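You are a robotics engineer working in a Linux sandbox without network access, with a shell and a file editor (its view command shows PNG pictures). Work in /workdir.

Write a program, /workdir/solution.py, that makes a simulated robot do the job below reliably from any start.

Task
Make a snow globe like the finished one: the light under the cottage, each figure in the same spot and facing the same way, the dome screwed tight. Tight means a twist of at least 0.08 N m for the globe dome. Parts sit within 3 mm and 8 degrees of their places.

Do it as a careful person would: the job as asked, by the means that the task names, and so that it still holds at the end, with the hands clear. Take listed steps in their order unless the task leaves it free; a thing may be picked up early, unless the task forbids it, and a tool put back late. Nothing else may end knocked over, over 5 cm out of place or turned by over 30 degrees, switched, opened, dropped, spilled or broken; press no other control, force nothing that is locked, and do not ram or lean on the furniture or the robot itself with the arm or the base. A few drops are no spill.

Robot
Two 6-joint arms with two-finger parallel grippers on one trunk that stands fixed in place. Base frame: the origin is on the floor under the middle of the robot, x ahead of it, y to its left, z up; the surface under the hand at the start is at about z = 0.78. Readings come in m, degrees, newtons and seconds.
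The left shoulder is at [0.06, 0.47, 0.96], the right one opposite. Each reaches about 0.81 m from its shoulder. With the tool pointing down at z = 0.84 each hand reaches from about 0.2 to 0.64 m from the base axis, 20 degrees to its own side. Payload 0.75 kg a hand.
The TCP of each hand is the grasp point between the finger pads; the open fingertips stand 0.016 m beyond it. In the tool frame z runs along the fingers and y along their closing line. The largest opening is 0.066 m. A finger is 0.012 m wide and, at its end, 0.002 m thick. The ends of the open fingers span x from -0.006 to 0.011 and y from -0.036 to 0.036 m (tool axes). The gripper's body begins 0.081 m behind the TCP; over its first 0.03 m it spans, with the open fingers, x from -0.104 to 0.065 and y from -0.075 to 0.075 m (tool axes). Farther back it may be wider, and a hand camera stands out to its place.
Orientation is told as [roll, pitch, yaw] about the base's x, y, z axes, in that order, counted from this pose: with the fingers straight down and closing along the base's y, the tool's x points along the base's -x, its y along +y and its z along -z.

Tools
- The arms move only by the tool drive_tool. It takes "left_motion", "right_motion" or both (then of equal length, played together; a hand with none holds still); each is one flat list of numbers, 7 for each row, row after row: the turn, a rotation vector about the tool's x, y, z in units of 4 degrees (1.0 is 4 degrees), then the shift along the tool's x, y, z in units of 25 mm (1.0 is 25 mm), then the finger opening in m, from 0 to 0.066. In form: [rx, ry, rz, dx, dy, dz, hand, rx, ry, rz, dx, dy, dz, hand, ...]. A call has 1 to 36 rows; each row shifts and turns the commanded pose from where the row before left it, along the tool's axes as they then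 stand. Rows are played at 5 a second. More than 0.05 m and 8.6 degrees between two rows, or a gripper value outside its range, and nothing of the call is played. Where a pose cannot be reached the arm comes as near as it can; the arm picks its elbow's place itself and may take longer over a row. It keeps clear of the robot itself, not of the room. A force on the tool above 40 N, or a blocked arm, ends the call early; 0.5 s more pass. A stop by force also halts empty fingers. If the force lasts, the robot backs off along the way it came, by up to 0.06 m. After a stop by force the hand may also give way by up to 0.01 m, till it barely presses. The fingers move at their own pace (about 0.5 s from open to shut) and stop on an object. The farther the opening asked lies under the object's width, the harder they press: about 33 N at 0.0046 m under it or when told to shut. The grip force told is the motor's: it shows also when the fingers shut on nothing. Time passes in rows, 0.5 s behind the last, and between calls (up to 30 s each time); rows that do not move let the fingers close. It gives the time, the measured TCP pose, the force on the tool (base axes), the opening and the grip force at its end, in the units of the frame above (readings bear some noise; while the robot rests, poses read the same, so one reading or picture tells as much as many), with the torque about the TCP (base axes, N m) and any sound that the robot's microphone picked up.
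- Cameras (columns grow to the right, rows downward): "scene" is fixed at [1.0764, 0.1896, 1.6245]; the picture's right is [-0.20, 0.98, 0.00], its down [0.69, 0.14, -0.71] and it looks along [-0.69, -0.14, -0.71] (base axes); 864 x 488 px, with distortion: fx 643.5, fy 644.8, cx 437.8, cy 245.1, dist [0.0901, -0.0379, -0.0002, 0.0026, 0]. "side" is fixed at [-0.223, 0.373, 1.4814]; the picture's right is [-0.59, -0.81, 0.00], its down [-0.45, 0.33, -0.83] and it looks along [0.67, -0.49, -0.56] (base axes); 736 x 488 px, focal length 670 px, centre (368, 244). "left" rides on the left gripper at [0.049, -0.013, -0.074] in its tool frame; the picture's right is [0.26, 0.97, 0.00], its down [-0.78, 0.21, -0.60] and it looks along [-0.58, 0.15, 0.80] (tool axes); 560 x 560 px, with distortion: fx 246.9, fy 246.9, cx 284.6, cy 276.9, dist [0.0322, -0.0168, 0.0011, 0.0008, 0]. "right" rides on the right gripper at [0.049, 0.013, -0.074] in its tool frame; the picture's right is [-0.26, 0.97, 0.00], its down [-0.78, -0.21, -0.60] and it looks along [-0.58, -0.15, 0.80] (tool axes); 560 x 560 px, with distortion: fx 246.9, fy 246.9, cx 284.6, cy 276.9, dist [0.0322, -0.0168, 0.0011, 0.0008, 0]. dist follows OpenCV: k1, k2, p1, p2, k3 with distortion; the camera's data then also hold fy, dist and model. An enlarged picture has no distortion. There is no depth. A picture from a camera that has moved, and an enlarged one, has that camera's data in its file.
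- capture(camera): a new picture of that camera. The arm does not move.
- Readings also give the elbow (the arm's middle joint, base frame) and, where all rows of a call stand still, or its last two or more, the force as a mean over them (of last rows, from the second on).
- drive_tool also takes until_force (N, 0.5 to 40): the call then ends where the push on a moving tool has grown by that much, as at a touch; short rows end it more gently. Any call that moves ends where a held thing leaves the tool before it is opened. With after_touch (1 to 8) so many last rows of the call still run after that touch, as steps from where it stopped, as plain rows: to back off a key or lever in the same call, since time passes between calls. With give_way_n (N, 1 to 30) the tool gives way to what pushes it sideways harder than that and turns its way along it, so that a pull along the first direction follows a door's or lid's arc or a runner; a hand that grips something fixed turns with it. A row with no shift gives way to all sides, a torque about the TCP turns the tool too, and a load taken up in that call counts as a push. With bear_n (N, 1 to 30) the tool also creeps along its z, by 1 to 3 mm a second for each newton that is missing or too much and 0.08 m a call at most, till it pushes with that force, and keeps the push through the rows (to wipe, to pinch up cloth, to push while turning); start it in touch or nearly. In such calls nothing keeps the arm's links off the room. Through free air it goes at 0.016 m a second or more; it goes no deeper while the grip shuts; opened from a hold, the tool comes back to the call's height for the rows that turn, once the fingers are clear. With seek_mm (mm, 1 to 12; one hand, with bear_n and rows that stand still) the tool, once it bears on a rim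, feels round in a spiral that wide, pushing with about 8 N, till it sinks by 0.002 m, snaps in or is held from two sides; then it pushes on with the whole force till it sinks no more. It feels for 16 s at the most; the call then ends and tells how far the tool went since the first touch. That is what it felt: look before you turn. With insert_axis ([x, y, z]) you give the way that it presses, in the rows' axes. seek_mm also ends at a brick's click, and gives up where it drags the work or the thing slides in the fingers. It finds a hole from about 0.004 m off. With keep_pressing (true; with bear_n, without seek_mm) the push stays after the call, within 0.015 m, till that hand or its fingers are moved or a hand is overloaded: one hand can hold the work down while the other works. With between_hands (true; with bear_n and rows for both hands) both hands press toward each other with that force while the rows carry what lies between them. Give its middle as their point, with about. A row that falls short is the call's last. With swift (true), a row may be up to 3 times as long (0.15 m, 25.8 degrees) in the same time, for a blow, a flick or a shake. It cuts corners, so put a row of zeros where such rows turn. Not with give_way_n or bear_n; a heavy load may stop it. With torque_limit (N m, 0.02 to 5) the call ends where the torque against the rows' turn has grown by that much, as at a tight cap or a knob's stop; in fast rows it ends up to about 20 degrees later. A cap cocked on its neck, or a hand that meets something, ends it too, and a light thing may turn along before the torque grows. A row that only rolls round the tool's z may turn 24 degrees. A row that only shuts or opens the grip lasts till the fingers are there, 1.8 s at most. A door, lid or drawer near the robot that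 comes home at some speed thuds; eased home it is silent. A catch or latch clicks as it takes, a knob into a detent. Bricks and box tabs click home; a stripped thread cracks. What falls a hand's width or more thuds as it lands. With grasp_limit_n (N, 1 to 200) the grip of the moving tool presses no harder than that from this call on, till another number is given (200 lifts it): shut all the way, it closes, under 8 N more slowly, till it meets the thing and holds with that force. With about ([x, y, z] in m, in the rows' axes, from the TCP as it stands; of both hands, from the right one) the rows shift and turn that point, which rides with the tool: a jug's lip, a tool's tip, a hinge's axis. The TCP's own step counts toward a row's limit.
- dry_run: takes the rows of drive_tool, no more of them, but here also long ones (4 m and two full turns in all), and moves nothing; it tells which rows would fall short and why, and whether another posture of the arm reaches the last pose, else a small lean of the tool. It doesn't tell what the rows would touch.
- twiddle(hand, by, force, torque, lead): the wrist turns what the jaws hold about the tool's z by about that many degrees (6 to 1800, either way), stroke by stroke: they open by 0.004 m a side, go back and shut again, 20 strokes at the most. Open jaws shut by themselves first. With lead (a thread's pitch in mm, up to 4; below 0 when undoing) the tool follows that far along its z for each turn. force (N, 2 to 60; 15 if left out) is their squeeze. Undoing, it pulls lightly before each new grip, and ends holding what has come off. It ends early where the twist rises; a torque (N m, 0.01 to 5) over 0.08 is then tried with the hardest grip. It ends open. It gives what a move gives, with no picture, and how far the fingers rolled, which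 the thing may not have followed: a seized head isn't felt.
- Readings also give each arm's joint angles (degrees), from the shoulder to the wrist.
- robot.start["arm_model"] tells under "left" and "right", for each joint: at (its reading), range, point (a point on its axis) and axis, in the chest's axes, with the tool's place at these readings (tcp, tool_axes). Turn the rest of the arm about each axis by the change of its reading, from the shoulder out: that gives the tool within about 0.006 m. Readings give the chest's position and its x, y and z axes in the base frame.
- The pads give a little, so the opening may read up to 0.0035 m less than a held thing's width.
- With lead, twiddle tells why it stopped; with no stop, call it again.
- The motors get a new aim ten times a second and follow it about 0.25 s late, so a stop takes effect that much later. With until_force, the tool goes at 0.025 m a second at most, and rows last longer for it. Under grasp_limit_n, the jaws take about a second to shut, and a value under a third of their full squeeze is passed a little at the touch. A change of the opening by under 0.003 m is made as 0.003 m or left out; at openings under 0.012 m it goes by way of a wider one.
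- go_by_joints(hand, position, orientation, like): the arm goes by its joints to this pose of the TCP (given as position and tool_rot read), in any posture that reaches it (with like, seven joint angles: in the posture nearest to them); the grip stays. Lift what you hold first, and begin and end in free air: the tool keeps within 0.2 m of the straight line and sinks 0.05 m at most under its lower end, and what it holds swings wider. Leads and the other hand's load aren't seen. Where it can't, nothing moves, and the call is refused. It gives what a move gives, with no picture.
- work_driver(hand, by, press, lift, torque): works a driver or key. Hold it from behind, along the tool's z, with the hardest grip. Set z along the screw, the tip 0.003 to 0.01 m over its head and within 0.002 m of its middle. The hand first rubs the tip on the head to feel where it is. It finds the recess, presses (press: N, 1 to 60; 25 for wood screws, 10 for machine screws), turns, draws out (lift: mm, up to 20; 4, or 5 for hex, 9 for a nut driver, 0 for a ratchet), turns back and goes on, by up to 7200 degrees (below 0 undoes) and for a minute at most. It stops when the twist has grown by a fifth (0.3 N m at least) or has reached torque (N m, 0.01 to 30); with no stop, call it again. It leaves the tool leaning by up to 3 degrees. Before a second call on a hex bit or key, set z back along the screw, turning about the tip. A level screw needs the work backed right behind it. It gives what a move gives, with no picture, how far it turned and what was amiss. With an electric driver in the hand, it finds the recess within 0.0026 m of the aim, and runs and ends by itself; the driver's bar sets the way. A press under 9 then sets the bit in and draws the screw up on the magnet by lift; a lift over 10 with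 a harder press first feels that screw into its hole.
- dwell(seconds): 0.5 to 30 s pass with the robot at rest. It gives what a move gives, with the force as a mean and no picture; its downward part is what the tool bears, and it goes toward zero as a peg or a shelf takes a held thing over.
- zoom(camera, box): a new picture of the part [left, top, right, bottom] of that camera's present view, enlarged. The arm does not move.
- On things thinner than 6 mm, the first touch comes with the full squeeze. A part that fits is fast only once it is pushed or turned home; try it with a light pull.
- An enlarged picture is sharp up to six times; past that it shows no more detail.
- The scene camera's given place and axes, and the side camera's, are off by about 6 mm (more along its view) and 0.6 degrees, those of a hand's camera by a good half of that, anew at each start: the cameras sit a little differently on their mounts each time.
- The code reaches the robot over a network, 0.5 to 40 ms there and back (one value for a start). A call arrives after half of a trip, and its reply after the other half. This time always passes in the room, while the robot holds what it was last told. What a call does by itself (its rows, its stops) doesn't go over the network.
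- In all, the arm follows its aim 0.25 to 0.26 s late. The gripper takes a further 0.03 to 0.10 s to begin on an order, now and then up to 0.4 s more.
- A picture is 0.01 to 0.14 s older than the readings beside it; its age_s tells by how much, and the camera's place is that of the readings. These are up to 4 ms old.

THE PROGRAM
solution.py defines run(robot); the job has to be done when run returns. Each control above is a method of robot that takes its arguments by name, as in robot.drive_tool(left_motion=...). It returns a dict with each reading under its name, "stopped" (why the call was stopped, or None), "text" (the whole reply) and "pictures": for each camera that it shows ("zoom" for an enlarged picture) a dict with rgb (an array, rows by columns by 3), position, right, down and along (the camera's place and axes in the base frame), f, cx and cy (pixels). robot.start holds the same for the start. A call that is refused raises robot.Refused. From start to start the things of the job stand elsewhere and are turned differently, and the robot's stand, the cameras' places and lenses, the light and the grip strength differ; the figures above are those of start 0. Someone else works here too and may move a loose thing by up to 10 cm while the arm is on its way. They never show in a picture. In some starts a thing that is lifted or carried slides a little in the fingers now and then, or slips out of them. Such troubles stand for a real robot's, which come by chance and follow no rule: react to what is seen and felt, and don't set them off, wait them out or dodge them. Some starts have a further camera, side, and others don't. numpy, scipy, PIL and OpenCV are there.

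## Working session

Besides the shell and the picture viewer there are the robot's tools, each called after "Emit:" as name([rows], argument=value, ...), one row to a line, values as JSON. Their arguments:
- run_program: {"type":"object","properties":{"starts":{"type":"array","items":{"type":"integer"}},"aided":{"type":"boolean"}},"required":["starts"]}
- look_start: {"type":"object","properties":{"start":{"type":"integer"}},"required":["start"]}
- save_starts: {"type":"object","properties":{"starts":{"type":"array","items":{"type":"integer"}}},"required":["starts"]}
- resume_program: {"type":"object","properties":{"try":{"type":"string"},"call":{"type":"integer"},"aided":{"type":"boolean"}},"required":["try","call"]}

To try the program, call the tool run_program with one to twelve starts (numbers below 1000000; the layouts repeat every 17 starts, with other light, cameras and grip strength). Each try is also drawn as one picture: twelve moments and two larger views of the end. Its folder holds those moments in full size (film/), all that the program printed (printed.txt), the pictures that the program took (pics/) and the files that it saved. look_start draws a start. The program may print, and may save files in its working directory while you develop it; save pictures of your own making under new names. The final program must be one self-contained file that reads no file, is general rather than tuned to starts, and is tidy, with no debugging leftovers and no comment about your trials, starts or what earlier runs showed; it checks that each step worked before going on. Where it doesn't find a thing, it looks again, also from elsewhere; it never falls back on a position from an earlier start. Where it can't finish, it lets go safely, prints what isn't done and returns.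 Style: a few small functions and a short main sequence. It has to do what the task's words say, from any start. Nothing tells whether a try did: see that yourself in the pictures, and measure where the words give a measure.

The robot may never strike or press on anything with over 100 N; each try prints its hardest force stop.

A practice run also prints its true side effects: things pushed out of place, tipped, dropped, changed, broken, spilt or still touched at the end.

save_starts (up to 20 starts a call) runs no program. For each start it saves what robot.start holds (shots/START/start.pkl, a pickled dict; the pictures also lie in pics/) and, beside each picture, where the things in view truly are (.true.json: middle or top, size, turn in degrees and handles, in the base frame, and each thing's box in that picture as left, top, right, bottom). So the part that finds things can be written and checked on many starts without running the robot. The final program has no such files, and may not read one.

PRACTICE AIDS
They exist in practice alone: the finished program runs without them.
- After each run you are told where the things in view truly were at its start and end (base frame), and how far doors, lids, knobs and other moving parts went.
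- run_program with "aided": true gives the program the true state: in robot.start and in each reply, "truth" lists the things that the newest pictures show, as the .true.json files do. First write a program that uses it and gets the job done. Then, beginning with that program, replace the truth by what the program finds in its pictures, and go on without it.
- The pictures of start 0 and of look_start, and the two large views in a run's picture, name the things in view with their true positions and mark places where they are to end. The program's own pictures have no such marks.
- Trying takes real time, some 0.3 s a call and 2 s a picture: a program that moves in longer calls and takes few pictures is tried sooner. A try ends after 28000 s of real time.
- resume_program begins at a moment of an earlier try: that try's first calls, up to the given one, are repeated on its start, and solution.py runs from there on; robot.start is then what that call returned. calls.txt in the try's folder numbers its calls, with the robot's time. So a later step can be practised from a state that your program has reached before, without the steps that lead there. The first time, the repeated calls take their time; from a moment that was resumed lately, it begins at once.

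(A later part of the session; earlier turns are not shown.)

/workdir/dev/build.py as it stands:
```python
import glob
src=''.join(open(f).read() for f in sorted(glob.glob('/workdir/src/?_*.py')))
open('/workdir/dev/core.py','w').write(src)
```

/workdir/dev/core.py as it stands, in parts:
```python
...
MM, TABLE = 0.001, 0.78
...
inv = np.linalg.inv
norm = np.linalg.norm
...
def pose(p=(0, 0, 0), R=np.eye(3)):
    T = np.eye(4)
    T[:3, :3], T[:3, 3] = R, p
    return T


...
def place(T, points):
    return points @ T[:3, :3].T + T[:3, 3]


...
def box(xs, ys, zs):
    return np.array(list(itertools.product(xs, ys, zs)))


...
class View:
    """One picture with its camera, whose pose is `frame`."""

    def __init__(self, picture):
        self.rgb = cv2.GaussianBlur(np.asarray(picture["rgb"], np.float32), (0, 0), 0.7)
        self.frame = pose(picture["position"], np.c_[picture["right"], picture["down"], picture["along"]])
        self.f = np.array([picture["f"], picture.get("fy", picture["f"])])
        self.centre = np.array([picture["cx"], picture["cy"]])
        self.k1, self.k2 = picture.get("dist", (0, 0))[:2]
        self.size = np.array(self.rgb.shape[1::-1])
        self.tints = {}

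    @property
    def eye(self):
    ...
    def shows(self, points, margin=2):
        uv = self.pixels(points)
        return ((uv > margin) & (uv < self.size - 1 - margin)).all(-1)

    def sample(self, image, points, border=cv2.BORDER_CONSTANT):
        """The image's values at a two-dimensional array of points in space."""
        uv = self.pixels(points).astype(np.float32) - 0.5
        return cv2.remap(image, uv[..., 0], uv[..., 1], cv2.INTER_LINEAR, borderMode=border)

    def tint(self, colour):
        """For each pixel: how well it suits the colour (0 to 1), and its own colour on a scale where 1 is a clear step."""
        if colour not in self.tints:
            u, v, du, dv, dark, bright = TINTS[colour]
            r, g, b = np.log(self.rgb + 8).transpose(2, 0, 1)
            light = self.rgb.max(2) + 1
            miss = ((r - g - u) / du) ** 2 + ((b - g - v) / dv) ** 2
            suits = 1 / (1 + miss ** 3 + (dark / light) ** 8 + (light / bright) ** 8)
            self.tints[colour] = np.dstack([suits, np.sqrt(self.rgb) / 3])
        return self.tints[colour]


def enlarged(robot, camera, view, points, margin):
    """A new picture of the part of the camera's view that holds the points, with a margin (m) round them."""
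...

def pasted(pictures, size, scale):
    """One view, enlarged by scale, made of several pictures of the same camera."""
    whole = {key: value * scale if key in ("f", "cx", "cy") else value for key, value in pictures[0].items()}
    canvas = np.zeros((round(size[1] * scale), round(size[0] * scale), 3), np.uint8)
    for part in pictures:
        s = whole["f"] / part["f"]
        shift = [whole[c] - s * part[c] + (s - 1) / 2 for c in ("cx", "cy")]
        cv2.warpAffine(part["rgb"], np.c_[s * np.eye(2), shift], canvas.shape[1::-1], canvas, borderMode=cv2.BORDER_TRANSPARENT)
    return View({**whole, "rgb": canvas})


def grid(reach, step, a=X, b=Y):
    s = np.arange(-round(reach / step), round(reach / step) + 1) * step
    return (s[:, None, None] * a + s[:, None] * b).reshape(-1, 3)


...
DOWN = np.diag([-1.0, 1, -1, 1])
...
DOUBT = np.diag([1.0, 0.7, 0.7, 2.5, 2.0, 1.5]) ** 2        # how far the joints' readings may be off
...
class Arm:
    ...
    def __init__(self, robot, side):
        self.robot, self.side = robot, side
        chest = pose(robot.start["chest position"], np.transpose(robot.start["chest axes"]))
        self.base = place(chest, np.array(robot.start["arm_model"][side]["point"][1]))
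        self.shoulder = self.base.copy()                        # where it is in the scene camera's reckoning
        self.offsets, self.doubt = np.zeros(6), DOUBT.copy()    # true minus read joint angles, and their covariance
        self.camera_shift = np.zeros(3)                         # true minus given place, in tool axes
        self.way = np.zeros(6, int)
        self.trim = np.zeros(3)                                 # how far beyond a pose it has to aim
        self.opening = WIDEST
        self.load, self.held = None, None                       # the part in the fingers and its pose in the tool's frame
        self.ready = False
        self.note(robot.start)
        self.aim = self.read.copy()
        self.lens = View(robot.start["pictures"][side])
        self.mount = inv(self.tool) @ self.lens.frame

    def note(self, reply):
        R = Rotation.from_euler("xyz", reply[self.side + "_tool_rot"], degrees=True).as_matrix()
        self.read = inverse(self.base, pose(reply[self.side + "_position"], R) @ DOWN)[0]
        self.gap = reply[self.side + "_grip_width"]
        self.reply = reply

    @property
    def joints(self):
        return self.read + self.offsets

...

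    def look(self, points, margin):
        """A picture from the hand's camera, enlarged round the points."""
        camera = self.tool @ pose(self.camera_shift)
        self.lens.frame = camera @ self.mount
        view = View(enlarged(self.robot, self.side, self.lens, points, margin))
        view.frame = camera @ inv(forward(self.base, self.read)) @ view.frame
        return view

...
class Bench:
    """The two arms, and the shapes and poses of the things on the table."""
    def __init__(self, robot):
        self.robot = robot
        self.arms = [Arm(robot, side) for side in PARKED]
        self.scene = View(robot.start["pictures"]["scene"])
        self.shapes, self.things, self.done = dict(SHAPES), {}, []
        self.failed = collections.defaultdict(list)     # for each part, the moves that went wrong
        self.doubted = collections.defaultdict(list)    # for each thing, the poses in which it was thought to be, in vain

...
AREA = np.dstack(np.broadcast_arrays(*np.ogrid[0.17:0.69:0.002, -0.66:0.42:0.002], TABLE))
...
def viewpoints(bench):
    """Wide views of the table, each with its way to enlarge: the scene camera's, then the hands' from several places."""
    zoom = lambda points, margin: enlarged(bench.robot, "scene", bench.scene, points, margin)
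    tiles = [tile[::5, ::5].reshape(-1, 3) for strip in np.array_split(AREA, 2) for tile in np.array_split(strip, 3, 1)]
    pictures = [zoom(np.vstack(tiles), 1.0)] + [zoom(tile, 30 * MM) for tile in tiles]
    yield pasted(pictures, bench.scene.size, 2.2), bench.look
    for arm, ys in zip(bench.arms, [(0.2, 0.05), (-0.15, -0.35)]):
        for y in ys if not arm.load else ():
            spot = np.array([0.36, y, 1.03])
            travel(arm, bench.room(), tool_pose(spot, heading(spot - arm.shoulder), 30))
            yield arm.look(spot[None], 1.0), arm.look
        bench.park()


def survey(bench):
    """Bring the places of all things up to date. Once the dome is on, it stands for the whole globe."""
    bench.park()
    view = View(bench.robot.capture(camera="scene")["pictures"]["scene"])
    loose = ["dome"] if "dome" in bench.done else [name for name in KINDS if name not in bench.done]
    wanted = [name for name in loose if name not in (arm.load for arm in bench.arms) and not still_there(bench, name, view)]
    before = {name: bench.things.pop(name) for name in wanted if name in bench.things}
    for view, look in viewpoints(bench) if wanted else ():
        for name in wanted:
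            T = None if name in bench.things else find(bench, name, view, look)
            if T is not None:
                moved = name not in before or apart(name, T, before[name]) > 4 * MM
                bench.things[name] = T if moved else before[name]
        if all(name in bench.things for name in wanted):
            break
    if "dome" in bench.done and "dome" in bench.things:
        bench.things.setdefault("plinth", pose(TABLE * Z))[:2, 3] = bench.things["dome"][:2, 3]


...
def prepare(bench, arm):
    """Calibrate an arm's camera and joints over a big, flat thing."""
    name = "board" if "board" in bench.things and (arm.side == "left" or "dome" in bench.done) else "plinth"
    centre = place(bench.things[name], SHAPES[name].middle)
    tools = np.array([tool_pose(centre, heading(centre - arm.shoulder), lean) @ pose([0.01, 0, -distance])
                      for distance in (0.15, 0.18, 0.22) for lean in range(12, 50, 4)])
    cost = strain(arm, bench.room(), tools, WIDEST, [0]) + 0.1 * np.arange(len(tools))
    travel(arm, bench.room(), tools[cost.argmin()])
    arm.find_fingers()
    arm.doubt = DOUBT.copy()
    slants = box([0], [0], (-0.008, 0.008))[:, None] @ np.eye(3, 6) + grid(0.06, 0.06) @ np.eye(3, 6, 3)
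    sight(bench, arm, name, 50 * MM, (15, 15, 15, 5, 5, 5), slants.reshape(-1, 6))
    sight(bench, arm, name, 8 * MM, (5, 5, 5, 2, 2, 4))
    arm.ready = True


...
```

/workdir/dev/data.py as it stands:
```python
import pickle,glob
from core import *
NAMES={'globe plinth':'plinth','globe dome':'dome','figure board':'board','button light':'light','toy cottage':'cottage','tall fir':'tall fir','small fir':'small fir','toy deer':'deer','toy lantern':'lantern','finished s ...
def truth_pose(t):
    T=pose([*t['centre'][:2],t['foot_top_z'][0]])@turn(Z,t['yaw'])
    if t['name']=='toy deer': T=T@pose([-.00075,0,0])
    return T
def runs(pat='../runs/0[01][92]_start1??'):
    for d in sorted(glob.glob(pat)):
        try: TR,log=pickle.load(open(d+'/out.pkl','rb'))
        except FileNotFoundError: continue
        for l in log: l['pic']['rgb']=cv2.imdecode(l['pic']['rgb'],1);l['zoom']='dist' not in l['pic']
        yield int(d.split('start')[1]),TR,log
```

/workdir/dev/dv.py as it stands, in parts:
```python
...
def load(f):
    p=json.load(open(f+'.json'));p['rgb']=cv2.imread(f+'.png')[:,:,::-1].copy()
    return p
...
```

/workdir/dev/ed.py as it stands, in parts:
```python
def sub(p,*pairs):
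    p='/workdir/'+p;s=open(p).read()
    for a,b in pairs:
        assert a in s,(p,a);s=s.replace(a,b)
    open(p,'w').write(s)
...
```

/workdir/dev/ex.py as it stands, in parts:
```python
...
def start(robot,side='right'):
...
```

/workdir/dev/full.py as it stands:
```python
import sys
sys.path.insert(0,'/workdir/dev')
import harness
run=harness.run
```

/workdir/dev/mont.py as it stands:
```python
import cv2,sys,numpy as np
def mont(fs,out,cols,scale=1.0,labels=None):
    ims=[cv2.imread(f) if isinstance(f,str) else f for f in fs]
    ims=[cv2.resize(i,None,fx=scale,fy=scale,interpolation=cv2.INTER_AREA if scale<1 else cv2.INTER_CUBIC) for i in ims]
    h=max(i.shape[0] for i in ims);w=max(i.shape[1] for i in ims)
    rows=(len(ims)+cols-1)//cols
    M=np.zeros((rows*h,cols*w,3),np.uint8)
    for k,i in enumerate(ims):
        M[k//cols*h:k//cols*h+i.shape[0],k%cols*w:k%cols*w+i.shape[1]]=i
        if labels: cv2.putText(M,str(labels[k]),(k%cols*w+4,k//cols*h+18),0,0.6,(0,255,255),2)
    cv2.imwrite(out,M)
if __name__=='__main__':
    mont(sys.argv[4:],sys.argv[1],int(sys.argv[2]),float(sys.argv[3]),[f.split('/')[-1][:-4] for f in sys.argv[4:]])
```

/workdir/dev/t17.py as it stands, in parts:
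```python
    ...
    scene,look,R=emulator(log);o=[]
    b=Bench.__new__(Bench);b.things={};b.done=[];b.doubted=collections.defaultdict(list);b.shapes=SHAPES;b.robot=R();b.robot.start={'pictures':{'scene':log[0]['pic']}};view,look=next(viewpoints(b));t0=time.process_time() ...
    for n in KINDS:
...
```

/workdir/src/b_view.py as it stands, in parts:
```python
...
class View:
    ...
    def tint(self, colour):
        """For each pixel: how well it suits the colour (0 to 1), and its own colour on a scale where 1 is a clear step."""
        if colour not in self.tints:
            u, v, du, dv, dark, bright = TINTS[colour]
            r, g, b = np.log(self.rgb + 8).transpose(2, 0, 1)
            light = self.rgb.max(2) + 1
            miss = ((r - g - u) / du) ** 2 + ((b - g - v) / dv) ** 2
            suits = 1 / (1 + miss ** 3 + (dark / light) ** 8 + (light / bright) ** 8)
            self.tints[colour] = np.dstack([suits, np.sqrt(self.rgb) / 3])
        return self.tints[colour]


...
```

Emit:
save_starts(starts=[311,2000,2001,2002,2003,2004,2005,2006,2007,2008,2009,2010,2011,2012,2013,2014,2015,2016,2017,2018])

```text
shots/311: start.pkl, pics/000_scene.true.json, pics/000_right.true.json, pics/000_left.true.json, pics/000_side.true.json
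shots/2000: start.pkl, pics/000_scene.true.json, pics/000_right.true.json, pics/000_left.true.json, pics/000_side.true.json
shots/2001: start.pkl, pics/000_scene.true.json, pics/000_right.true.json, pics/000_left.true.json, pics/000_side.true.json
shots/2002: start.pkl, pics/000_scene.true.json, pics/000_right.true.json, pics/000_left.true.json, pics/000_side.true.json
shots/2003: start.pkl, pics/000_scene.true.json, pics/000_right.true.json, pics/000_left.true.json, pics/000_side.true.json
shots/2004: start.pkl, pics/000_scene.true.json, pics/000_right.true.json, pics/000_left.true.json, pics/000_side.true.json
shots/2005: start.pkl, pics/000_scene.true.json, pics/000_right.true.json, pics/000_left.true.json, pics/000_side.true.json
shots/2006: start.pkl, pics/000_scene.true.json, pics/000_right.true.json, pics/000_left.true.json, pics/000_side.true.json
shots/2007: start.pkl, pics/000_scene.true.json, pics/000_right.true.json, pics/000_left.true.json, pics/000_side.true.json
shots/2008: start.pkl, pics/000_scene.true.json, pics/000_right.true.json, pics/000_left.true.json, pics/000_side.true.json
shots/2009: start.pkl, pics/000_scene.true.json, pics/000_right.true.json, pics/000_left.true.json, pics/000_side.true.json
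shots/2010: start.pkl, pics/000_scene.true.json, pics/000_right.true.json, pics/000_left.true.json, pics/000_side.true.json
shots/2011: start.pkl, pics/000_scene.true.json, pics/000_right.true.json, pics/000_left.true.json, pics/000_side.true.json
shots/2012: start.pkl, pics/000_scene.true.json, pics/000_right.true.json, pics/000_left.true.json, pics/000_side.true.json
shots/2013: start.pkl, pics/000_scene.true.json, pics/000_right.true.json, pics/000_left.true.json, pics/000_side.true.json
shots/2014: start.pkl, pics/000_scene.true.json, pics/000_right.true.json, pics/000_left.true.json, pics/000_side.true.json
shots/2015: start.pkl, pics/000_scene.true.json, pics/000_right.true.json, pics/000_left.true.json, pics/000_side.true.json
shots/2016: start.pkl, pics/000_scene.true.json, pics/000_right.true.json, pics/000_left.true.json, pics/000_side.true.json
shots/2017: start.pkl, pics/000_scene.true.json, pics/000_right.true.json, pics/000_left.true.json, pics/000_side.true.json
shots/2018: start.pkl, pics/000_scene.true.json, pics/000_right.true.json, pics/000_left.true.json, pics/000_side.true.json
```

```bash
cd /workdir/dev; cat > t62.py <<'E'
import dv,glob,json,os,pickle
from core import *
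from data import NAMES,truth_pose
def lg(c): c=np.log(np.array(c)+8);return np.array([c[0]-c[1],c[2]-c[1]])
rows=[]
for d in sorted(glob.glob('../shots/*'),key=lambda d:int(d.split('/')[-1])):
    s=int(d.split('/')[-1]);st=pickle.load(open(d+'/start.pkl','rb'))
    for cam in('left','right','scene'):
        v=View(st['pictures'][cam]);tj=json.load(open(f'{d}/pics/000_{cam}.true.json'))
        tj=tj if isinstance(tj,list) else tj.get('things',tj)
        th={NAMES[t['name']]:truth_pose(t) for t in tj if t['name'] in NAMES};r=dict(s=s,cam=cam)
        if cam!='scene':
            R=Rotation.from_euler('xyz',st[cam+'_tool_rot'],degrees=True).as_matrix();T=pose(st[cam+'_position'],R)@DOWN
            P=place(T,box([0,3,6],[-45,-43,43,45],np.arange(-40,-15,2))*MM);P=P[v.shows(P)]
            r['finger']=np.median(v.sample(v.rgb,P[None])[0],0)
        for n,P in(('board',box(np.arange(-60,61,5),np.arange(-40,41,5),[16])*MM),('plinth',grid(30*MM,2*MM)+36*MM*Z)):
            if n in th:
                P=place(th[n],P)
                if v.shows(P).mean()>.8:
                    c=v.sample(v.rgb,P[v.shows(P)][None])[0];r[n]=np.median(c,0)
        r['grey']=v.rgb.mean((0,1))
        rows.append(r)
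pickle.dump(rows,open('cast.pkl','wb'))
for r in rows:
    if r['cam']!='scene' and 'board' in r: print(r['s'],r['cam'],*[f"{k} {np.round(lg(r[k]),2)} {r[k].max():.0f}" for k in('finger','board','plinth','grey') if k in r])
E
python3 t62.py | head -90
```

```text
0 left finger [ 0.   -0.03] 39 board [ 0.21 -0.35] 223 plinth [-0.   -0.01] 36 grey [ 0.03 -0.03] 117
1 left finger [ 0.05 -0.02] 48 board [ 0.23 -0.37] 252 plinth [0. 0.] 255 grey [ 0.07 -0.04] 122
2 right finger [ 0.01 -0.  ] 47 board [ 0.22 -0.37] 212 plinth [-0.02  0.01] 248 grey [ 0.05 -0.07] 122
3 left finger [ 0.01 -0.  ] 33 board [ 0.23 -0.35] 195 plinth [-0.01  0.01] 250 grey [ 0.05 -0.01] 102
4 left finger [-0.   -0.02] 35 board [ 0.22 -0.37] 202 grey [ 0.04 -0.03] 100
5 left finger [ 0.02 -0.01] 39 board [ 0.23 -0.35] 224 plinth [-0.02  0.11] 97 grey [ 0.05 -0.05] 112
5 right finger [0.01 0.03] 46 board [ 0.21 -0.34] 233 plinth [0. 0.] 254 grey [ 0.05 -0.03] 119
6 left finger [-0.02  0.03] 37 board [ 0.19 -0.32] 208 plinth [0.   0.03] 53 grey [0.   0.01] 101
6 right finger [ 0.02 -0.  ] 49 board [ 0.21 -0.34] 224 plinth [-0.    0.01] 247 grey [ 0.04 -0.02] 109
7 left finger [-0.02  0.01] 36 board [ 0.18 -0.32] 205 grey [0.01 0.01] 100
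7 right finger [ 0.03 -0.03] 47 board [ 0.25 -0.37] 230 plinth [0. 0.] 254 grey [ 0.08 -0.05] 115
8 left finger [-0.   -0.02] 41 board [ 0.2  -0.33] 193 plinth [-0.   -0.02] 39 grey [ 0.04 -0.06] 109
9 left finger [0.02 0.03] 33 board [ 0.24 -0.34] 187 plinth [ 0.06 -0.02] 40 grey [ 0.07 -0.03] 101
10 left finger [ 0.03 -0.04] 49 board [ 0.24 -0.36] 246 grey [ 0.06 -0.03] 122
10 right finger [ 0.04 -0.02] 45 board [ 0.25 -0.38] 227 plinth [0. 0.] 254 grey [ 0.06 -0.04] 116
11 left finger [0.03 0.01] 36 board [ 0.22 -0.32] 203 grey [0.03 0.02] 107
12 left finger [-0.01  0.01] 45 board [ 0.19 -0.33] 212 plinth [-0.02  0.01] 43 grey [-0.  0.] 112
13 left finger [-0.   -0.01] 37 board [ 0.21 -0.35] 215 grey [ 0.03 -0.02] 111
13 right finger [ 0.08 -0.04] 51 board [ 0.28 -0.39] 238 plinth [ 0.   -0.01] 254 grey [ 0.1  -0.05] 120
14 left finger [ 0.03 -0.02] 35 board [ 0.23 -0.36] 195 grey [ 0.06 -0.03] 101
14 right finger [ 0.03 -0.02] 41 board [ 0.23 -0.38] 206 plinth [-0.  0.] 254 grey [ 0.05 -0.04] 111
15 left finger [ 0.04 -0.05] 42 board [ 0.24 -0.38] 227 grey [ 0.07 -0.05] 111
15 right finger [ 0.01 -0.01] 44 board [ 0.23 -0.37] 212 plinth [0. 0.] 254 grey [ 0.04 -0.03] 111
16 left finger [ 0.03 -0.03] 56 board [ 0.01 -0.35] 254 grey [ 0.03 -0.01] 149
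16 right finger [ 0.02 -0.05] 42 board [ 0.21 -0.37] 222 plinth [-0.01  0.01] 254 grey [ 0.04 -0.02] 107
17 left finger [ 0.   -0.01] 37 board [ 0.21 -0.34] 214 plinth [ 0.   -0.01] 35 grey [ 0.04 -0.02] 108
18 left finger [ 0.03 -0.03] 41 board [ 0.23 -0.35] 207 plinth [ 0.01 -0.  ] 225 grey [ 0.05 -0.02] 97
18 right finger [ 0.01 -0.01] 49 board [ 0.21 -0.36] 224 plinth [-0.01  0.01] 254 grey [ 0.04 -0.02] 109
19 left finger [ 0.05 -0.04] 55 board [ 0.24 -0.35] 211 plinth [ 0.06 -0.07] 57 grey [ 0.08 -0.07] 114
20 left finger [ 0.01 -0.01] 33 board [ 0.23 -0.37] 197 grey [ 0.05 -0.03] 99
20 right finger [-0.05  0.03] 43 board [ 0.19 -0.35] 208 plinth [-0.01  0.  ] 255 grey [-0.01 -0.  ] 112
32 left finger [ 0.03 -0.04] 44 board [ 0.23 -0.37] 249 grey [ 0.07 -0.05] 121
33 left finger [ 0.08 -0.06] 61 board [ 0.1  -0.34] 254 grey [ 0.06 -0.04] 126
33 right finger [-0.   -0.01] 31 board [ 0.2  -0.38] 183 plinth [-0.02 -0.  ] 212 grey [ 0.03 -0.03] 90
49 left finger [0.03 0.04] 57 board [ 0.1  -0.27] 253 grey [0.05 0.03] 117
49 right finger [-0.09  0.05] 44 board [ 0.14 -0.33] 183 plinth [-0.1   0.05] 253 grey [-0.06  0.03] 106
50 left finger [ 0.07 -0.01] 49 board [ 0.23 -0.36] 248 grey [ 0.04 -0.02] 119
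311 left finger [-0.15  0.07] 40 board [ 0.09 -0.27] 208 plinth [-0.09  0.01] 46 grey [-0.09  0.04] 117
311 right finger [ 0.09 -0.08] 51 board [ 0.29 -0.43] 243 plinth [ 0.01 -0.05] 254 grey [ 0.11 -0.11] 125
1000 left finger [ 0.02 -0.04] 43 board [ 0.23 -0.37] 231 grey [ 0.06 -0.05] 121
1001 left finger [-0.01  0.01] 45 board [ 0.18 -0.31] 227 plinth [-0.03  0.02] 253 grey [0.01 0.01] 110
1001 right finger [ 0.01 -0.02] 53 board [ 0.23 -0.39] 243 plinth [ 0. -0.] 254 grey [ 0.04 -0.04] 127
1002 left finger [ 0.01 -0.02] 33 board [ 0.22 -0.34] 191 grey [0.03 0.  ] 102
1003 left finger [0.03 0.01] 42 board [ 0.22 -0.33] 219 plinth [ 0.03 -0.01] 49 grey [ 0.05 -0.02] 108
1003 right finger [ 0.04 -0.03] 43 board [ 0.26 -0.39] 205 plinth [0.01 0.  ] 253 grey [ 0.08 -0.06] 115
2000 left finger [ 0.02 -0.  ] 37 board [ 0.22 -0.34] 194 plinth [-0.01  0.01] 254 grey [0.03 0.  ] 103
2000 right finger [ 0.03 -0.02] 35 board [ 0.25 -0.39] 185 plinth [ 0.01 -0.  ] 231 grey [ 0.06 -0.03] 101
2001 left finger [ 0.07 -0.04] 46 board [ 0.26 -0.36] 241 plinth [0.03 0.06] 105 grey [ 0.08 -0.03] 122
2001 right finger [ 0.03 -0.01] 48 board [ 0.24 -0.37] 233 plinth [0.   0.01] 253 grey [ 0.05 -0.02] 118
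2002 left finger [ 0.01 -0.01] 45 board [ 0.2  -0.33] 220 plinth [-0.  0.] 254 grey [0.02 0.  ] 106
2002 right finger [ 0.05 -0.01] 43 board [ 0.25 -0.38] 205 plinth [ 0.03 -0.  ] 250 grey [ 0.07 -0.04] 106
2003 left finger [ 0.03 -0.01] 39 board [ 0.24 -0.35] 224 grey [ 0.08 -0.02] 116
2003 right finger [0.01 0.  ] 43 board [ 0.22 -0.37] 226 plinth [-0.  0.] 254 grey [ 0.04 -0.03] 118
2004 left finger [ 0.02 -0.  ] 38 board [ 0.22 -0.34] 217 grey [ 0.05 -0.02] 104
2004 right finger [-0.01  0.01] 43 board [ 0.2  -0.34] 201 plinth [-0.02  0.02] 244 grey [ 0.01 -0.  ] 101
2005 left finger [ 0.02 -0.02] 43 board [ 0.21 -0.34] 248 grey [ 0.04 -0.01] 120
2006 left finger [ 0.03 -0.04] 52 board [ 0.16 -0.31] 242 plinth [ 0.03 -0.03] 44 grey [ 0.06 -0.05] 113
2006 right finger [ 0.02 -0.02] 51 board [ 0.23 -0.38] 231 plinth [-0. -0.] 254 grey [ 0.05 -0.05] 125
2007 left finger [ 0.02 -0.  ] 34 board [ 0.23 -0.34] 204 grey [ 0.06 -0.02] 112
2007 right finger [-0.    0.02] 44 board [ 0.21 -0.35] 200 plinth [-0.02  0.02] 248 grey [ 0.03 -0.  ] 110
2008 left finger [ 0.04 -0.04] 53 board [ 0.23 -0.35] 219 plinth [ 0.07 -0.08] 52 grey [ 0.07 -0.06] 121
2008 right finger [ 0.04 -0.03] 51 board [ 0.26 -0.43] 222 plinth [0. 0.] 254 grey [ 0.09 -0.08] 141
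2009 left finger [ 0.04 -0.  ] 43 board [ 0.24 -0.35] 231 plinth [0. 0.] 255 grey [ 0.06 -0.01] 121
2009 right finger [0.01 0.  ] 54 board [ 0.2  -0.34] 223 plinth [-0.03  0.02] 254 grey [ 0.03 -0.01] 115
2010 left finger [ 0.04 -0.03] 43 board [ 0.23 -0.37] 226 grey [ 0.06 -0.03] 115
2011 left finger [ 0.04 -0.03] 33 board [ 0.25 -0.34] 199 plinth [ 0.09 -0.08] 40 grey [ 0.08 -0.04] 100
2011 right finger [0.03 0.01] 51 board [ 0.22 -0.35] 241 plinth [-0. -0.] 255 grey [ 0.05 -0.03] 129
2012 left finger [ 0.04 -0.02] 33 board [ 0.23 -0.37] 208 plinth [ 0.01 -0.  ] 237 grey [ 0.05 -0.02] 102
2012 right finger [ 0.02 -0.01] 41 board [ 0.23 -0.39] 203 plinth [0. 0.] 241 grey [ 0.05 -0.04] 107
2013 left finger [ 0.03 -0.02] 40 board [ 0.23 -0.34] 226 plinth [ 0.   -0.01] 254 grey [ 0.05 -0.02] 110
2013 right finger [ 0.05 -0.02] 47 board [ 0.26 -0.39] 220 plinth [ 0. -0.] 255 grey [ 0.07 -0.04] 122
2014 left finger [ 0.04 -0.05] 50 board [ 0.22 -0.32] 222 plinth [ 0.07 -0.06] 50 grey [ 0.08 -0.08] 120
2014 right finger [-0.01 -0.01] 51 board [ 0.01 -0.05] 53 plinth [-0. -0.] 254 grey [ 0.03 -0.06] 126
2015 left finger [ 0.03 -0.02] 45 board [ 0.23 -0.34] 232 plinth [0. 0.] 255 grey [ 0.06 -0.04] 121
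2016 left finger [ 0.04 -0.03] 39 board [ 0.24 -0.36] 238 grey [ 0.05 -0.03] 121
2017 left finger [ 0.01 -0.01] 36 board [ 0.24 -0.34] 207 grey [ 0.05 -0.  ] 115
2018 left finger [ 0.03 -0.02] 37 board [ 0.23 -0.34] 188 plinth [0.   0.06] 147 grey [0.04 0.  ] 95
54321 left finger [-0.01 -0.02] 40 board [ 0.2  -0.36] 220 plinth [-0.01  0.  ] 252 grey [ 0.02 -0.02] 106
54322 left finger [0.03 0.01] 46 board [ 0.22 -0.35] 234 plinth [ 0. -0.] 255 grey [ 0.05 -0.02] 114
54322 right finger [ 0.02 -0.01] 47 board [ 0.24 -0.36] 217 plinth [0. 0.] 255 grey [ 0.06 -0.03] 123
54323 left finger [0.   0.01] 39 board [ 0.19 -0.31] 199 grey [ 0.03 -0.01] 105
54323 right finger [ 0.02 -0.  ] 60 board [ 0.21 -0.35] 233 plinth [0.   0.01] 64 grey [ 0.05 -0.05] 121
777777 left finger [ 0.01 -0.03] 32 board [ 0.22 -0.36] 207 grey [ 0.04 -0.03] 108
777777 right finger [ 0. -0.] 40 board [ 0.21 -0.37] 198 plinth [-0.01  0.01] 237 grey [ 0.03 -0.02] 99
777778 left finger [0.   0.01] 31 board [ 0.22 -0.35] 171 plinth [-0.01  0.01] 216 grey [ 0.03 -0.01] 91
777778 right finger [ 0.03 -0.05] 45 board [ 0.25 -0.41] 219 plinth [ 0. -0.] 255 grey [ 0.06 -0.05] 121
777779 left finger [ 0.   -0.01] 35 board [ 0.22 -0.35] 194 plinth [-0.02  0.03] 58 grey [ 0.02 -0.  ] 98
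777779 right finger [ 0.02 -0.03] 48 board [ 0.23 -0.39] 251 plinth [ 0. -0.] 255 grey [ 0.05 -0.06] 122
900001 left finger [ 0.01 -0.03] 43 board [ 0.22 -0.35] 231 plinth [ 0. -0.] 255 grey [ 0.04 -0.02] 121
900002 left finger [0.03 0.05] 47 board [ 0.19 -0.29] 226 grey [0.05 0.02] 98
```

```bash
cd /workdir/dev; cat > t63.py <<'E'
import dv,glob,json,os,pickle
from core import *
def lg(c): c=np.log(np.array(c)+8);return np.stack([c[...,0]-c[...,1],c[...,2]-c[...,1]],-1)
rows=pickle.load(open('cast.pkl','rb'));R={(r['s'],r['cam']):r for r in rows};out=[]
for s in sorted({r['s'] for r in rows}):
    st=pickle.load(open(f'../shots/{s}/start.pkl','rb'));sc=View(st['pictures']['scene']);est=[];fin=[]
    for cam in('left','right'):
        v=View(st['pictures'][cam]);P=AREA[::3,::3].reshape(-1,3);P=P[v.shows(P)&sc.shows(P)&((P-v.eye)@v.frame[:3,2]>.1)]
        a,b=(x.sample(x.rgb,P[None])[0] for x in(sc,v));k=(a.max(1)<250)&(b.max(1)<250)&(b.min(1)>60)
        est.append(np.median(lg(a[k])-lg(b[k]),0)+lg(R[s,cam]['finger']))
        Rm=Rotation.from_euler('xyz',st[cam+'_tool_rot'],degrees=True).as_matrix();T=pose(st[cam+'_position'],Rm)@DOWN
        Q=place(T,box(np.arange(-20,21,4),np.arange(-50,51,4),[-95,-100,-105])*MM);Q=Q[sc.shows(Q)]
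        if len(Q): fin.append(sc.sample(sc.rgb,Q[None])[0])
    r=R[s,'scene'];f=np.median(np.vstack(fin),0) if fin else np.zeros(3)
    out.append([s,*lg(r['board']),r['board'].max(),*np.mean(est,0),*lg(f),f.max(),*(est[0]-est[1])])
out=np.array(out);np.set_printoptions(precision=2,suppress=True,linewidth=200)
k=np.argsort(out[:,1]);print(out[k[[0,1,2,3,4,5,-6,-5,-4,-3,-2,-1]]])
ok=out[:,3]<250
print('std board',out[ok,1:3].std(0),'minus table est',(out[ok,1:3]-out[ok,4:6]).std(0),(out[ok,1:3]-out[ok,4:6]).mean(0),'minus body',(out[ok,1:3]-out[ok,6:8]).std(0),(out[ok,1:3]-out[ok,6:8]).mean(0))
print('max dev',abs(out[ok,1:3]-out[ok,1:3].mean(0)).max(0),abs(out[ok,1:3]-out[ok,4:6]-(out[ok,1:3]-out[ok,4:6]).mean(0)).max(0),abs(out[ok,1:3]-out[ok,6:8]-(out[ok,1:3]-out[ok,6:8]).mean(0)).max(0))
# constancy in 311 left: the darkest unsaturated fifth of the finger pictures
for n in ('107','109','111','155','157','159','232','234','236','323','325','327'):
    v=View(dv.load(f'../runs/073_start311/pics/{n}_zoom'));g=cv2.GaussianBlur(v.rgb,(0,0),4);flat=norm(v.rgb-g,axis=2)<2.5;m=cv2.erode(np.uint8(flat&(g.max(2)<90)&(g.max(2)>25)),np.ones((15,15)))>0
    print(n,m.mean().round(2),lg(np.median(v.rgb[m],0)),np.median(v.rgb[m],0))
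E
python3 t63.py; cat ../runs/0[56]*/log.txt | grep -E " v[0-9]+ board" | awk '{print $4}' | sort -n | head -12 | tr '\n' ' '; cat ../runs/0[56]*/log.txt | grep -E " v[0-9]+ board" | wc -l
```

```text
[[   32.       0.04    -0.25   253.17     0.03    -0.01     0.02    -0.01    75.1      0.01    -0.01]
 [    0.       0.07    -0.25   253.13     0.01    -0.01     0.      -0.      66.16     0.01    -0.01]
 [ 2016.       0.07    -0.27   253.05     0.05    -0.03     0.04    -0.02    78.01    -0.       0.01]
 [   17.       0.09    -0.29   252.81     0.02    -0.01     0.02     0.      64.29    -0.01     0.02]
 [    6.       0.09    -0.28   253.65     0.       0.      -0.01     0.01    43.53    -0.01     0.02]
 [ 2010.       0.13    -0.28   239.4      0.01    -0.01     0.       0.01    60.69    -0.01     0.02]
 [   49.       0.23    -0.31   232.69     0.04     0.       0.04    -0.06    73.44     0.01     0.01]
 [ 2001.       0.23    -0.34   244.12     0.07    -0.04     0.11    -0.11    49.46     0.       0.01]
 [   33.       0.23    -0.34   252.55     0.1     -0.06     0.11    -0.05    62.1      0.01    -0.02]
 [   18.       0.24    -0.35   245.05     0.04    -0.03     0.03    -0.02    60.83     0.01     0.  ]
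 [ 2008.       0.26    -0.35   244.89     0.08    -0.06     0.07    -0.04    49.48     0.02    -0.01]
 [54323.       0.26    -0.34   250.59     0.1     -0.05     0.09    -0.04    52.1     -0.01     0.02]]
std board [0.03 0.03] minus table est [0.02 0.02] [ 0.17 -0.3 ] minus body [0.02 0.02] [ 0.18 -0.3 ]
max dev [0.06 0.06] [0.06 0.05] [0.06 0.06]
107 0.09 [-0.05 -0.03] [39.12 41.4  39.99]
109 0.06 [-0.06 -0.01] [36.22 39.1  38.4 ]
111 0.04 [-0.12  0.06] [47.56 54.93 58.49]
155 0.09 [-0.06 -0.02] [38.35 41.06 40.04]
157 0.07 [-0.12  0.04] [36.83 42.65 44.65]
159 0.04 [-0.1   0.07] [56.02 63.01 68.13]
232 0.1 [-0.05 -0.03] [39.4  41.96 40.32]
234 0.07 [-0.05 -0.05] [39.4  41.84 39.61]
236 0.04 [-0.09  0.04] [48.78 54.39 56.78]
323 0.09 [-0.12  0.04] [29.08 33.98 35.78]
325 0.06 [-0.12  0.04] [31.49 36.48 38.26]
327 0.04 [-0.11  0.02] [36.99 42.08 43.29]
0.38 0.47 0.60 0.67 0.69 0.70 0.74 0.76 0.77 0.78 0.78 0.78 32
```

```bash
cd /workdir/dev; cat ed.py; cat > /tmp/e.py <<'E'
from ed import *
sub('src/b_view.py',
('''    """One picture with its camera, whose pose is `frame`."""

    def __init__(self, picture):
        self.rgb = cv2.GaussianBlur(np.asarray(picture["rgb"], np.float32), (0, 0), 0.7)
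''','''    """One picture with its camera, whose pose is `frame`. The camera's colour cast is taken out."""

    def __init__(self, picture, cast=(1, 1, 1)):
        raw = cv2.GaussianBlur(np.asarray(picture["rgb"], np.float32), (0, 0), 0.7)
        self.glare = raw > 248                  # such values may truly be higher
        self.rgb = raw / np.float32(cast)
        self.rgb = np.where(self.glare, self.rgb.max(2, keepdims=True), self.rgb)
'''),
('''            light = self.rgb.max(2) + 1
''','''            r += (self.glare[..., 0] & ~self.glare[..., 2]) * (g + u - r).clip(0, 0.12)
            light = self.rgb.max(2) + 1
'''),
('''def pasted(pictures, size, scale):
    """One view, enlarged by scale, made of several pictures of the same camera."""''','''def pasted(pictures, size, scale):
    """One picture, enlarged by scale, made of several of the same camera."""'''),
('''    return View({**whole, "rgb": canvas})
''','''    return {**whole, "rgb": canvas}
'''),
('''    def tint(self, colour):''','''    def colours(self, points):
        """The colours at a list of points, each as a multiple of its green."""
        rgb = self.sample(self.rgb, points[None])[0] + 20
        return rgb / rgb[:, 1:2]

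    def tint(self, colour):'''))
sub('src/d_arm.py',
('''        self.shoulder = self.base.copy()                        # where it is in the scene camera's reckoning
        self.offsets, self.doubt = np.zeros(6), DOUBT.copy()    # true minus read joint angles, and their covariance
        self.camera_shift = np.zeros(3)                         # true minus given place, in tool axes
        self.way''','''        self.forget()
        self.way'''),
('''        self.ready = False
        self.note(robot.start)
''','''        self.note(robot.start)
'''),
('''        self.mount = inv(self.tool) @ self.lens.frame
''','''        self.mount = inv(self.tool) @ self.lens.frame
        grey = box((0, 3, 6), np.array([-1, 1]) * (self.gap / MM / 2 + 11), range(-36, -15, 2)) * MM    # points on the fingers
        self.cast = np.median(self.lens.colours(place(self.tool, grey)), 0)

    def forget(self):
        """Drop all that calibration has taught."""
        self.shoulder = self.base.copy()                        # where it is in the scene camera's reckoning
        self.offsets, self.doubt = np.zeros(6), DOUBT.copy()    # true minus read joint angles, and their covariance
        self.camera_shift = np.zeros(3)                         # true minus given place, in tool axes
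        self.ready = False
'''),
('''View(enlarged(self.robot, self.side, self.lens, points, margin))''','''View(enlarged(self.robot, self.side, self.lens, points, margin), self.cast)'''))
sub('src/f_bench.py',
('''        self.scene = View(robot.start["pictures"]["scene"])
''','''        self.scene = View(robot.start["pictures"]["scene"])
        self.cast = np.median(np.vstack([self.compare_colours(arm) for arm in self.arms]), 0)
'''),
('''    def look(self, points, margin):
        """A picture from the scene camera, enlarged round the points."""
        return View(enlarged(self.robot, "scene", self.scene, points, margin))
''','''    def compare_colours(self, arm):
        """The scene camera's colour cast at each point of the table that the hand's camera shows too."""
        points = AREA[self.scene.shows(AREA) & arm.lens.shows(AREA)][::11]
        return self.scene.colours(points) / arm.lens.colours(points) * arm.cast

    def look(self, points, margin):
        """A picture from the scene camera, enlarged round the points."""
        return View(enlarged(self.robot, "scene", self.scene, points, margin), self.cast)
'''),
('''    yield pasted(pictures, bench.scene.size, 2.2), bench.look''','''    yield View(pasted(pictures, bench.scene.size, 2.2), bench.cast), bench.look'''),
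('''View(bench.robot.capture(camera="scene")["pictures"]["scene"])''','''View(bench.robot.capture(camera="scene")["pictures"]["scene"], bench.cast)'''),
('''            break
    if "dome" in bench.done and "dome" in bench.things:''','''            break
    for name in set(wanted) - set(bench.things):
        bench.doubted[name].clear()
    if "dome" in bench.done and "dome" in bench.things:'''))
sub('src/g_skills.py',
('''    """Calibrate an arm's camera and joints over a big, flat thing."""
    name = "board" if "board" in bench.things and (arm.side == "left" or "dome" in bench.done) else "plinth"
''','''    """Calibrate an arm's camera and joints afresh over a big, flat thing: the nearer one, unless that has misled it before."""
    names = ["board", "plinth"] if arm.side == "left" or "dome" in bench.done else ["plinth", "board"]
    name = min((name for name in names if name in bench.things), key=lambda name: len(bench.doubted[name]) // 2)
    arm.forget()
'''),
('''    arm.doubt = DOUBT.copy()
''',''))
E
PYTHONPATH=.:$PYTHONPATH python3 /tmp/e.py; python3 build.py; cat > t64.py <<'E'
import dv,glob,json,os,pickle
from core import *
from data import NAMES,truth_pose
def lg(c): c=np.log(np.array(c)+8);return np.stack([c[...,0]-c[...,1],c[...,2]-c[...,1]],-1)
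class R: pass
out=[];np.set_printoptions(precision=2,suppress=True,linewidth=200)
for d in sorted(glob.glob('../shots/*'),key=lambda d:int(d.split('/')[-1])):
    s=int(d.split('/')[-1]);r=R();r.start=pickle.load(open(d+'/start.pkl','rb'));b=Bench(r)
    for k,(cam,cast) in enumerate((('left',b.arms[0].cast),('right',b.arms[1].cast),('scene',b.cast))):
        tj=json.load(open(f'{d}/pics/000_{cam}.true.json'));tj=tj if isinstance(tj,list) else tj.get('things',tj)
        th={NAMES[t['name']]:truth_pose(t) for t in tj if t['name'] in NAMES}
        if 'board' not in th: continue
        P=place(th['board'],box(np.arange(-60,61,5),np.arange(-40,41,5),[16])*MM);v0,v=View(r.start['pictures'][cam]),View(r.start['pictures'][cam],cast)
        if v.shows(P).mean()<.8: continue
        P=P[v.shows(P)][None];c0,c=(np.median(x.sample(x.rgb,P)[0],0) for x in(v0,v))
        if c0.max()<100: continue
        out.append([s,k,*np.log(cast[[0,2]]),*lg(c0),*lg(c),c0.max(),np.median(v.sample(v.tint('wood'),P)[...,0])])
out=np.array(out)
for k in range(3):
    o=out[(out[:,1]==k)];ok=o[:,8]<246;print(k,len(o),'cast',o[:,2:4].mean(0),o[:,2:4].std(0),'raw',o[ok,4:6].mean(0),o[ok,4:6].std(0),'bal',o[ok,6:8].mean(0),o[ok,6:8].std(0),abs(o[ok,6:8]-o[ok,6:8].mean(0)).max(0))
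print(out[np.argsort(out[:,-1])[:6]]);print(out[np.argsort(-abs(out[:,2]-.02))[:6]])
E
python3 t64.py
```

```text
def sub(p,*pairs):
    p='/workdir/'+p;s=open(p).read()
    for a,b in pairs:
        assert a in s,(p,a);s=s.replace(a,b)
    open(p,'w').write(s)
def cut(p,a,b,new):
    p='/workdir/'+p;s=open(p).read();i=s.index(a);j=s.index(b,i) if b else len(s)
    open(p,'w').write(s[:i]+new+s[j:])
0 56 cast [ 0.01 -0.01] [0.02 0.02] raw [ 0.22 -0.34] [0.03 0.02] bal [ 0.21 -0.33] [0.01 0.02] [0.07 0.05]
1 34 cast [ 0.01 -0.01] [0.03 0.02] raw [ 0.23 -0.37] [0.03 0.03] bal [ 0.21 -0.36] [0.01 0.01] [0.03 0.04]
2 57 cast [ 0.02 -0.01] [0.02 0.02] raw [ 0.2  -0.31] [0.03 0.03] bal [ 0.18 -0.31] [0.02 0.02] [0.05 0.05]
[[2006.      0.      0.02   -0.03    0.16   -0.31    0.13   -0.29  242.12    0.81]
 [  32.      2.      0.02    0.      0.04   -0.25    0.02   -0.25  253.17    0.86]
 [  16.      2.      0.03   -0.01    0.15   -0.28    0.13   -0.27  240.46    0.88]
 [  16.      0.      0.03   -0.03    0.     -0.35    0.     -0.32  254.21    0.91]
 [2010.      2.     -0.      0.01    0.13   -0.28    0.13   -0.29  239.4     0.91]
 [   7.      2.      0.01   -0.01    0.15   -0.29    0.14   -0.28  229.93    0.92]]
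[[   311.        0.       -0.11      0.05      0.09     -0.27      0.19     -0.31    208.5       1.  ]
 [    49.        1.       -0.07      0.04      0.14     -0.33      0.21     -0.36    182.94      1.  ]
 [ 54323.        2.        0.08     -0.04      0.26     -0.34      0.18     -0.3     250.59      1.  ]
 [    33.        2.        0.08     -0.04      0.23     -0.34      0.16     -0.3     252.55      1.  ]
 [    20.        1.       -0.03      0.01      0.19     -0.35      0.22     -0.36    208.24      1.  ]
 [900002.        1.       -0.03      0.        0.15     -0.33      0.18     -0.34    245.9       1.  ]]
```

```bash
cd /workdir/dev; cat > /tmp/e.py <<'E'
from ed import *
sub('src/b_view.py',
('''    """One picture with its camera, whose pose is `frame`. The camera's colour cast is taken out."""''','''    """One picture with its camera, whose pose is `frame` and whose colour cast is `cast`."""'''),
('''        raw = cv2.GaussianBlur(np.asarray(picture["rgb"], np.float32), (0, 0), 0.7)
        self.glare = raw > 248                  # such values may truly be higher
        self.rgb = raw / np.float32(cast)
        self.rgb = np.where(self.glare, self.rgb.max(2, keepdims=True), self.rgb)
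''','''        self.rgb = cv2.GaussianBlur(np.asarray(picture["rgb"], np.float32), (0, 0), 0.7)
        balanced, glare = self.rgb / np.float32(cast), self.rgb > 248       # values at the camera's limit may truly be higher
        self.logs = np.log(np.where(glare, balanced.max(2, keepdims=True), balanced) + 8).transpose(2, 0, 1)
        self.red_glare = glare[..., 0] & ~glare[..., 2]
'''),
('''            r, g, b = np.log(self.rgb + 8).transpose(2, 0, 1)
            r += (self.glare[..., 0] & ~self.glare[..., 2]) * (g + u - r).clip(0, 0.12)
''','''            r, g, b = self.logs
            r = r + self.red_glare * (g + u - r).clip(0, 0.12)
'''))
E
PYTHONPATH=.:$PYTHONPATH python3 /tmp/e.py; python3 build.py; python3 t64.py | sed -n 4,6p; cat emu.py; sed -i "s/b.robot.start={'pictures':{'scene':log\[0\]\['pic'\]}};/b.robot.start={'pictures':{'scene':log[0]['pic']}};b.scene=View(log[0]['pic']);b.cast=np.array([1.02,1,.99]);/" t17.py; nproc; (python3 t17.py 102 103 104 105 106 107 & python3 t17.py 108 109 110 111 112 & python3 t17.py 113 114 115 116 117 118; wait) 2>&1 | cut -c1-260
```

```text
[[2006.      0.      0.02   -0.03    0.16   -0.31    0.16   -0.31  242.12    0.81]
 [  32.      2.      0.02    0.      0.04   -0.25    0.04   -0.25  253.17    0.85]
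 [  16.      2.      0.03   -0.01    0.15   -0.28    0.15   -0.28  240.46    0.88]
from dv import *
from data import *
def emulator(log):
    """look(points,margin) for the scene camera, pasted together from the saved pictures"""
    full=log[0]['pic'];scene=View(full);srcs=[full]+sorted([l['pic'] for l in log[1:] if l['cam']=='scene'],key=lambda p:p['f'])
    class R:
        n=0
        def zoom(self,camera,box):
            R.n+=1
            l,t,r,b=box;W,H=scene.size;s=W/(r-l);f=full['f']*s;cx,cy=(full['cx']-l)*s,(full['cy']-t)*s
            u,v=np.meshgrid(np.arange(W)+.5,np.arange(H)+.5);P=place(scene.frame,np.dstack([(u-cx)/f,(v-cy)/f,0*u+1]))
            out=None
            for p in srcs:
                if p is not full and s<1.6: break
                w=View({**p,'rgb':p['rgb'][:1,:1]});uv=w.pixels(P).astype(np.float32)-.5
                im=cv2.remap(p['rgb'],uv[...,0],uv[...,1],cv2.INTER_CUBIC)
                ok=(uv>1).all(2)&(uv<np.array(p['rgb'].shape[1::-1])-2).all(2)
                if out is None: out=im
                else: out[ok]=im[ok]
            return {'pictures':{'zoom':dict(rgb=out,f=f,cx=cx,cy=cy,**{k:full[k] for k in('position','right','down','along')})}}
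    return scene,(lambda points,margin:View(enlarged(R(),'scene',scene,points,margin))),R
if __name__=='__main__':
    for s,TR,log in runs():
        o=[]
        for l in log:
            if l['tag']=='figure board' and l['zoom']:
                v=View(l['pic']);T=truth_pose(TR['figure board'])
                P=place(T,grid(.04,.002).reshape(41,41,3)+[0,0,.016]);c=v.sample(v.rgb,P).reshape(-1,3);c=np.median(c[c.max(1)>0],0);L=np.log(c+8)
                o.append(f"{l['cam']} {L[0]-L[1]:.2f} {L[2]-L[1]:.2f} {c.max():.0f}")
        print(s,np.round(log[0]['pic']['position'],2),*o)
2
102 35s pli -5,-11 67(70,46) | sam 58(59,11) | dom 61(56,56) | boa 84(84,35) | cot 100(97,29) | tal 83(76,31) | sma 89(82,21) | lan 75(87,38) | dee 70(68,53) | lig -8,-12 93(84,32)
108 37s pli -7,-2 67(70,11) | sam 57(56,6) | dom 68(64,64) | boa 92(91,91) | cot 98(95,40) | tal 85(80,50) | sma 79(61,15) | lan 79(87,32) | dee 76(40,31) | lig -9,-3 88(84,31)
113 44s pli 12,-6 63(62,10) | sam 55(54,53) | dom 69(67,19) | boa 79(80,20) | cot 100(96,18) | tal MISS 28/29/25/17(35,26) | sma 85(70,30) | lan 86(81,29) | dee 73(51,44) | lig 12,-6 85(82,22)
103 32s pli 25,-6 66(68,42) | sam 28,-16 52(52,14) | dom 72(72,72) | boa 86(85,85) | cot 95(89,28) | tal 91(87,27) | sma 77(80,14) | lan 75(80,23) | dee 74(77,37) | lig 23,-8 88(84,36)
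110 34s pli -3,-7 43(44,16) | sam 29(29,13) | dom 55(53,53) | boa 66/19(64,21) | cot 63(61,13) | tal 86(85,35) | sma 87(85,7) | lan 84(82,22) | dee 76(65,65) | lig -3,-6 66(67,17)
114 37s pli 14,-12 55(56,21) | sam 36(37,36) | dom 68(66,66) | boa 82(82,82) | cot 81(78,30) | tal 91(87,30) | sma 88(83,11) | lan 80(85,18) | dee 68/68/46/29(65,43) | lig 12,-11 67(66,17)
104 31s pli 3,-6 58(52,44) | sam 57(57,9) | dom 72(70,70) | boa 94(94,33) | cot 99(98,47) | tal 90(94,20) | sma 58(62,9) | lan 69(77,77) | dee 72(68,63) | lig -0,-3 85(84,44)
116 32s pli 4,-4 68(71,19) | sam 49(49,9) | dom 66(65,65) | boa 85(79,79) | cot 99(98,31) | tal 89(91,31) | sma 89(86,10) | lan 74(76,34) | dee 81(78,38) | lig 2,-4 86(78,33)
105 31s pli -11,6 69(69,43) | sam 58(58,9) | dom 64(62,61) | boa 86(85,34) | cot 99(96,28) | tal 84(79,31) | sma 87(83,20) | lan 81(88,41) | dee 75(72,38) | lig -12,7 89(76,39)
117 37s pli 16,-6 68(70,17) | sam 59(61,7) | dom 64(68,21) | boa 89(83,83) | cot DZ11 94(80,34) | tal 74(48,32) | sma 81(70,14) | lan 87(81,30) | dee 75(62,38) | lig 20,-6 79(70,23)
106 32s pli -1,5 63(57,48) | sam 59(58,7) | dom 67(69,21) | boa 91(90,36) | cot 100(99,17) | tal 92(91,29) | sma 90(91,19) | lan 81(88,31) | dee 78(69,37) | lig -1,4 87(86,34)
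107 31s pli -3,-17 67(71,46) | sam 59(58,17) | dom 59(56,56) | boa 90(84,22) | cot 98(94,25) | tal 89(80,34) | sma 86(81,19) | lan 71(84,39) | dee 72(67,28) | lig -7,-20 95(93,30)
118 38s pli -12,16 67(72,16) | sam -18,25 51(53,53) | dom 63(64,20) | boa 78(76,28) | cot DZ11 94(77,34) | tal 87(83,48) | sma 70(39,22) | lan 69(72,30) | dee 78(71,53) | lig -9,11 94(81,30)
```

```bash
cd /workdir/dev; mkdir -p ../old; cp t17.py emu.py dv.py data.py mont.py ../old/; cp sol_073.py ../old/core.py; cd ../old; (python3 t17.py 113 117 & python3 t17.py 118 110; wait) 2>&1 | cut -c1-260; cd /workdir; cp dev/full.py solution.py
```

```text
110 33s pli -3,-7 61(61,17) | sam 33(34,34) | dom 58(56,56) | boa 72(70,30) | cot 89(89,16) | tal 88(86,36) | sma 89(86,7) | lan 84(86,26) | dee 78(68,67) | lig -3,-6 79(79,17)
113 35s pli 12,-6 70(70,43) | sam 59(59,58) | dom 67(65,19) | boa 80(81,24) | cot 100(96,26) | tal 89(83,26) | sma 85(71,19) | lan 86(82,32) | dee 76(51,45) | lig 12,-6 87(83,24)
117 39s pli 16,-6 69(72,16) | sam 62(65,65) | dom 65(68,21) | boa 91(85,35) | cot DZ11 94(79,33) | tal 74(54,33) | sma 81(70,15) | lan 87(82,31) | dee 77(63,40) | lig 20,-6 81(71,26)
118 41s pli -12,16 67(73,18) | sam -18,25 51(53,52) | dom 61(61,25) | boa 78(76,28) | cot DZ11 92(76,34) | tal 87(83,48) | sma 70(43,21) | lan 67/23/21/28(70,33) | dee 79(73,52) | lig -9,11 93(79,31)
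```

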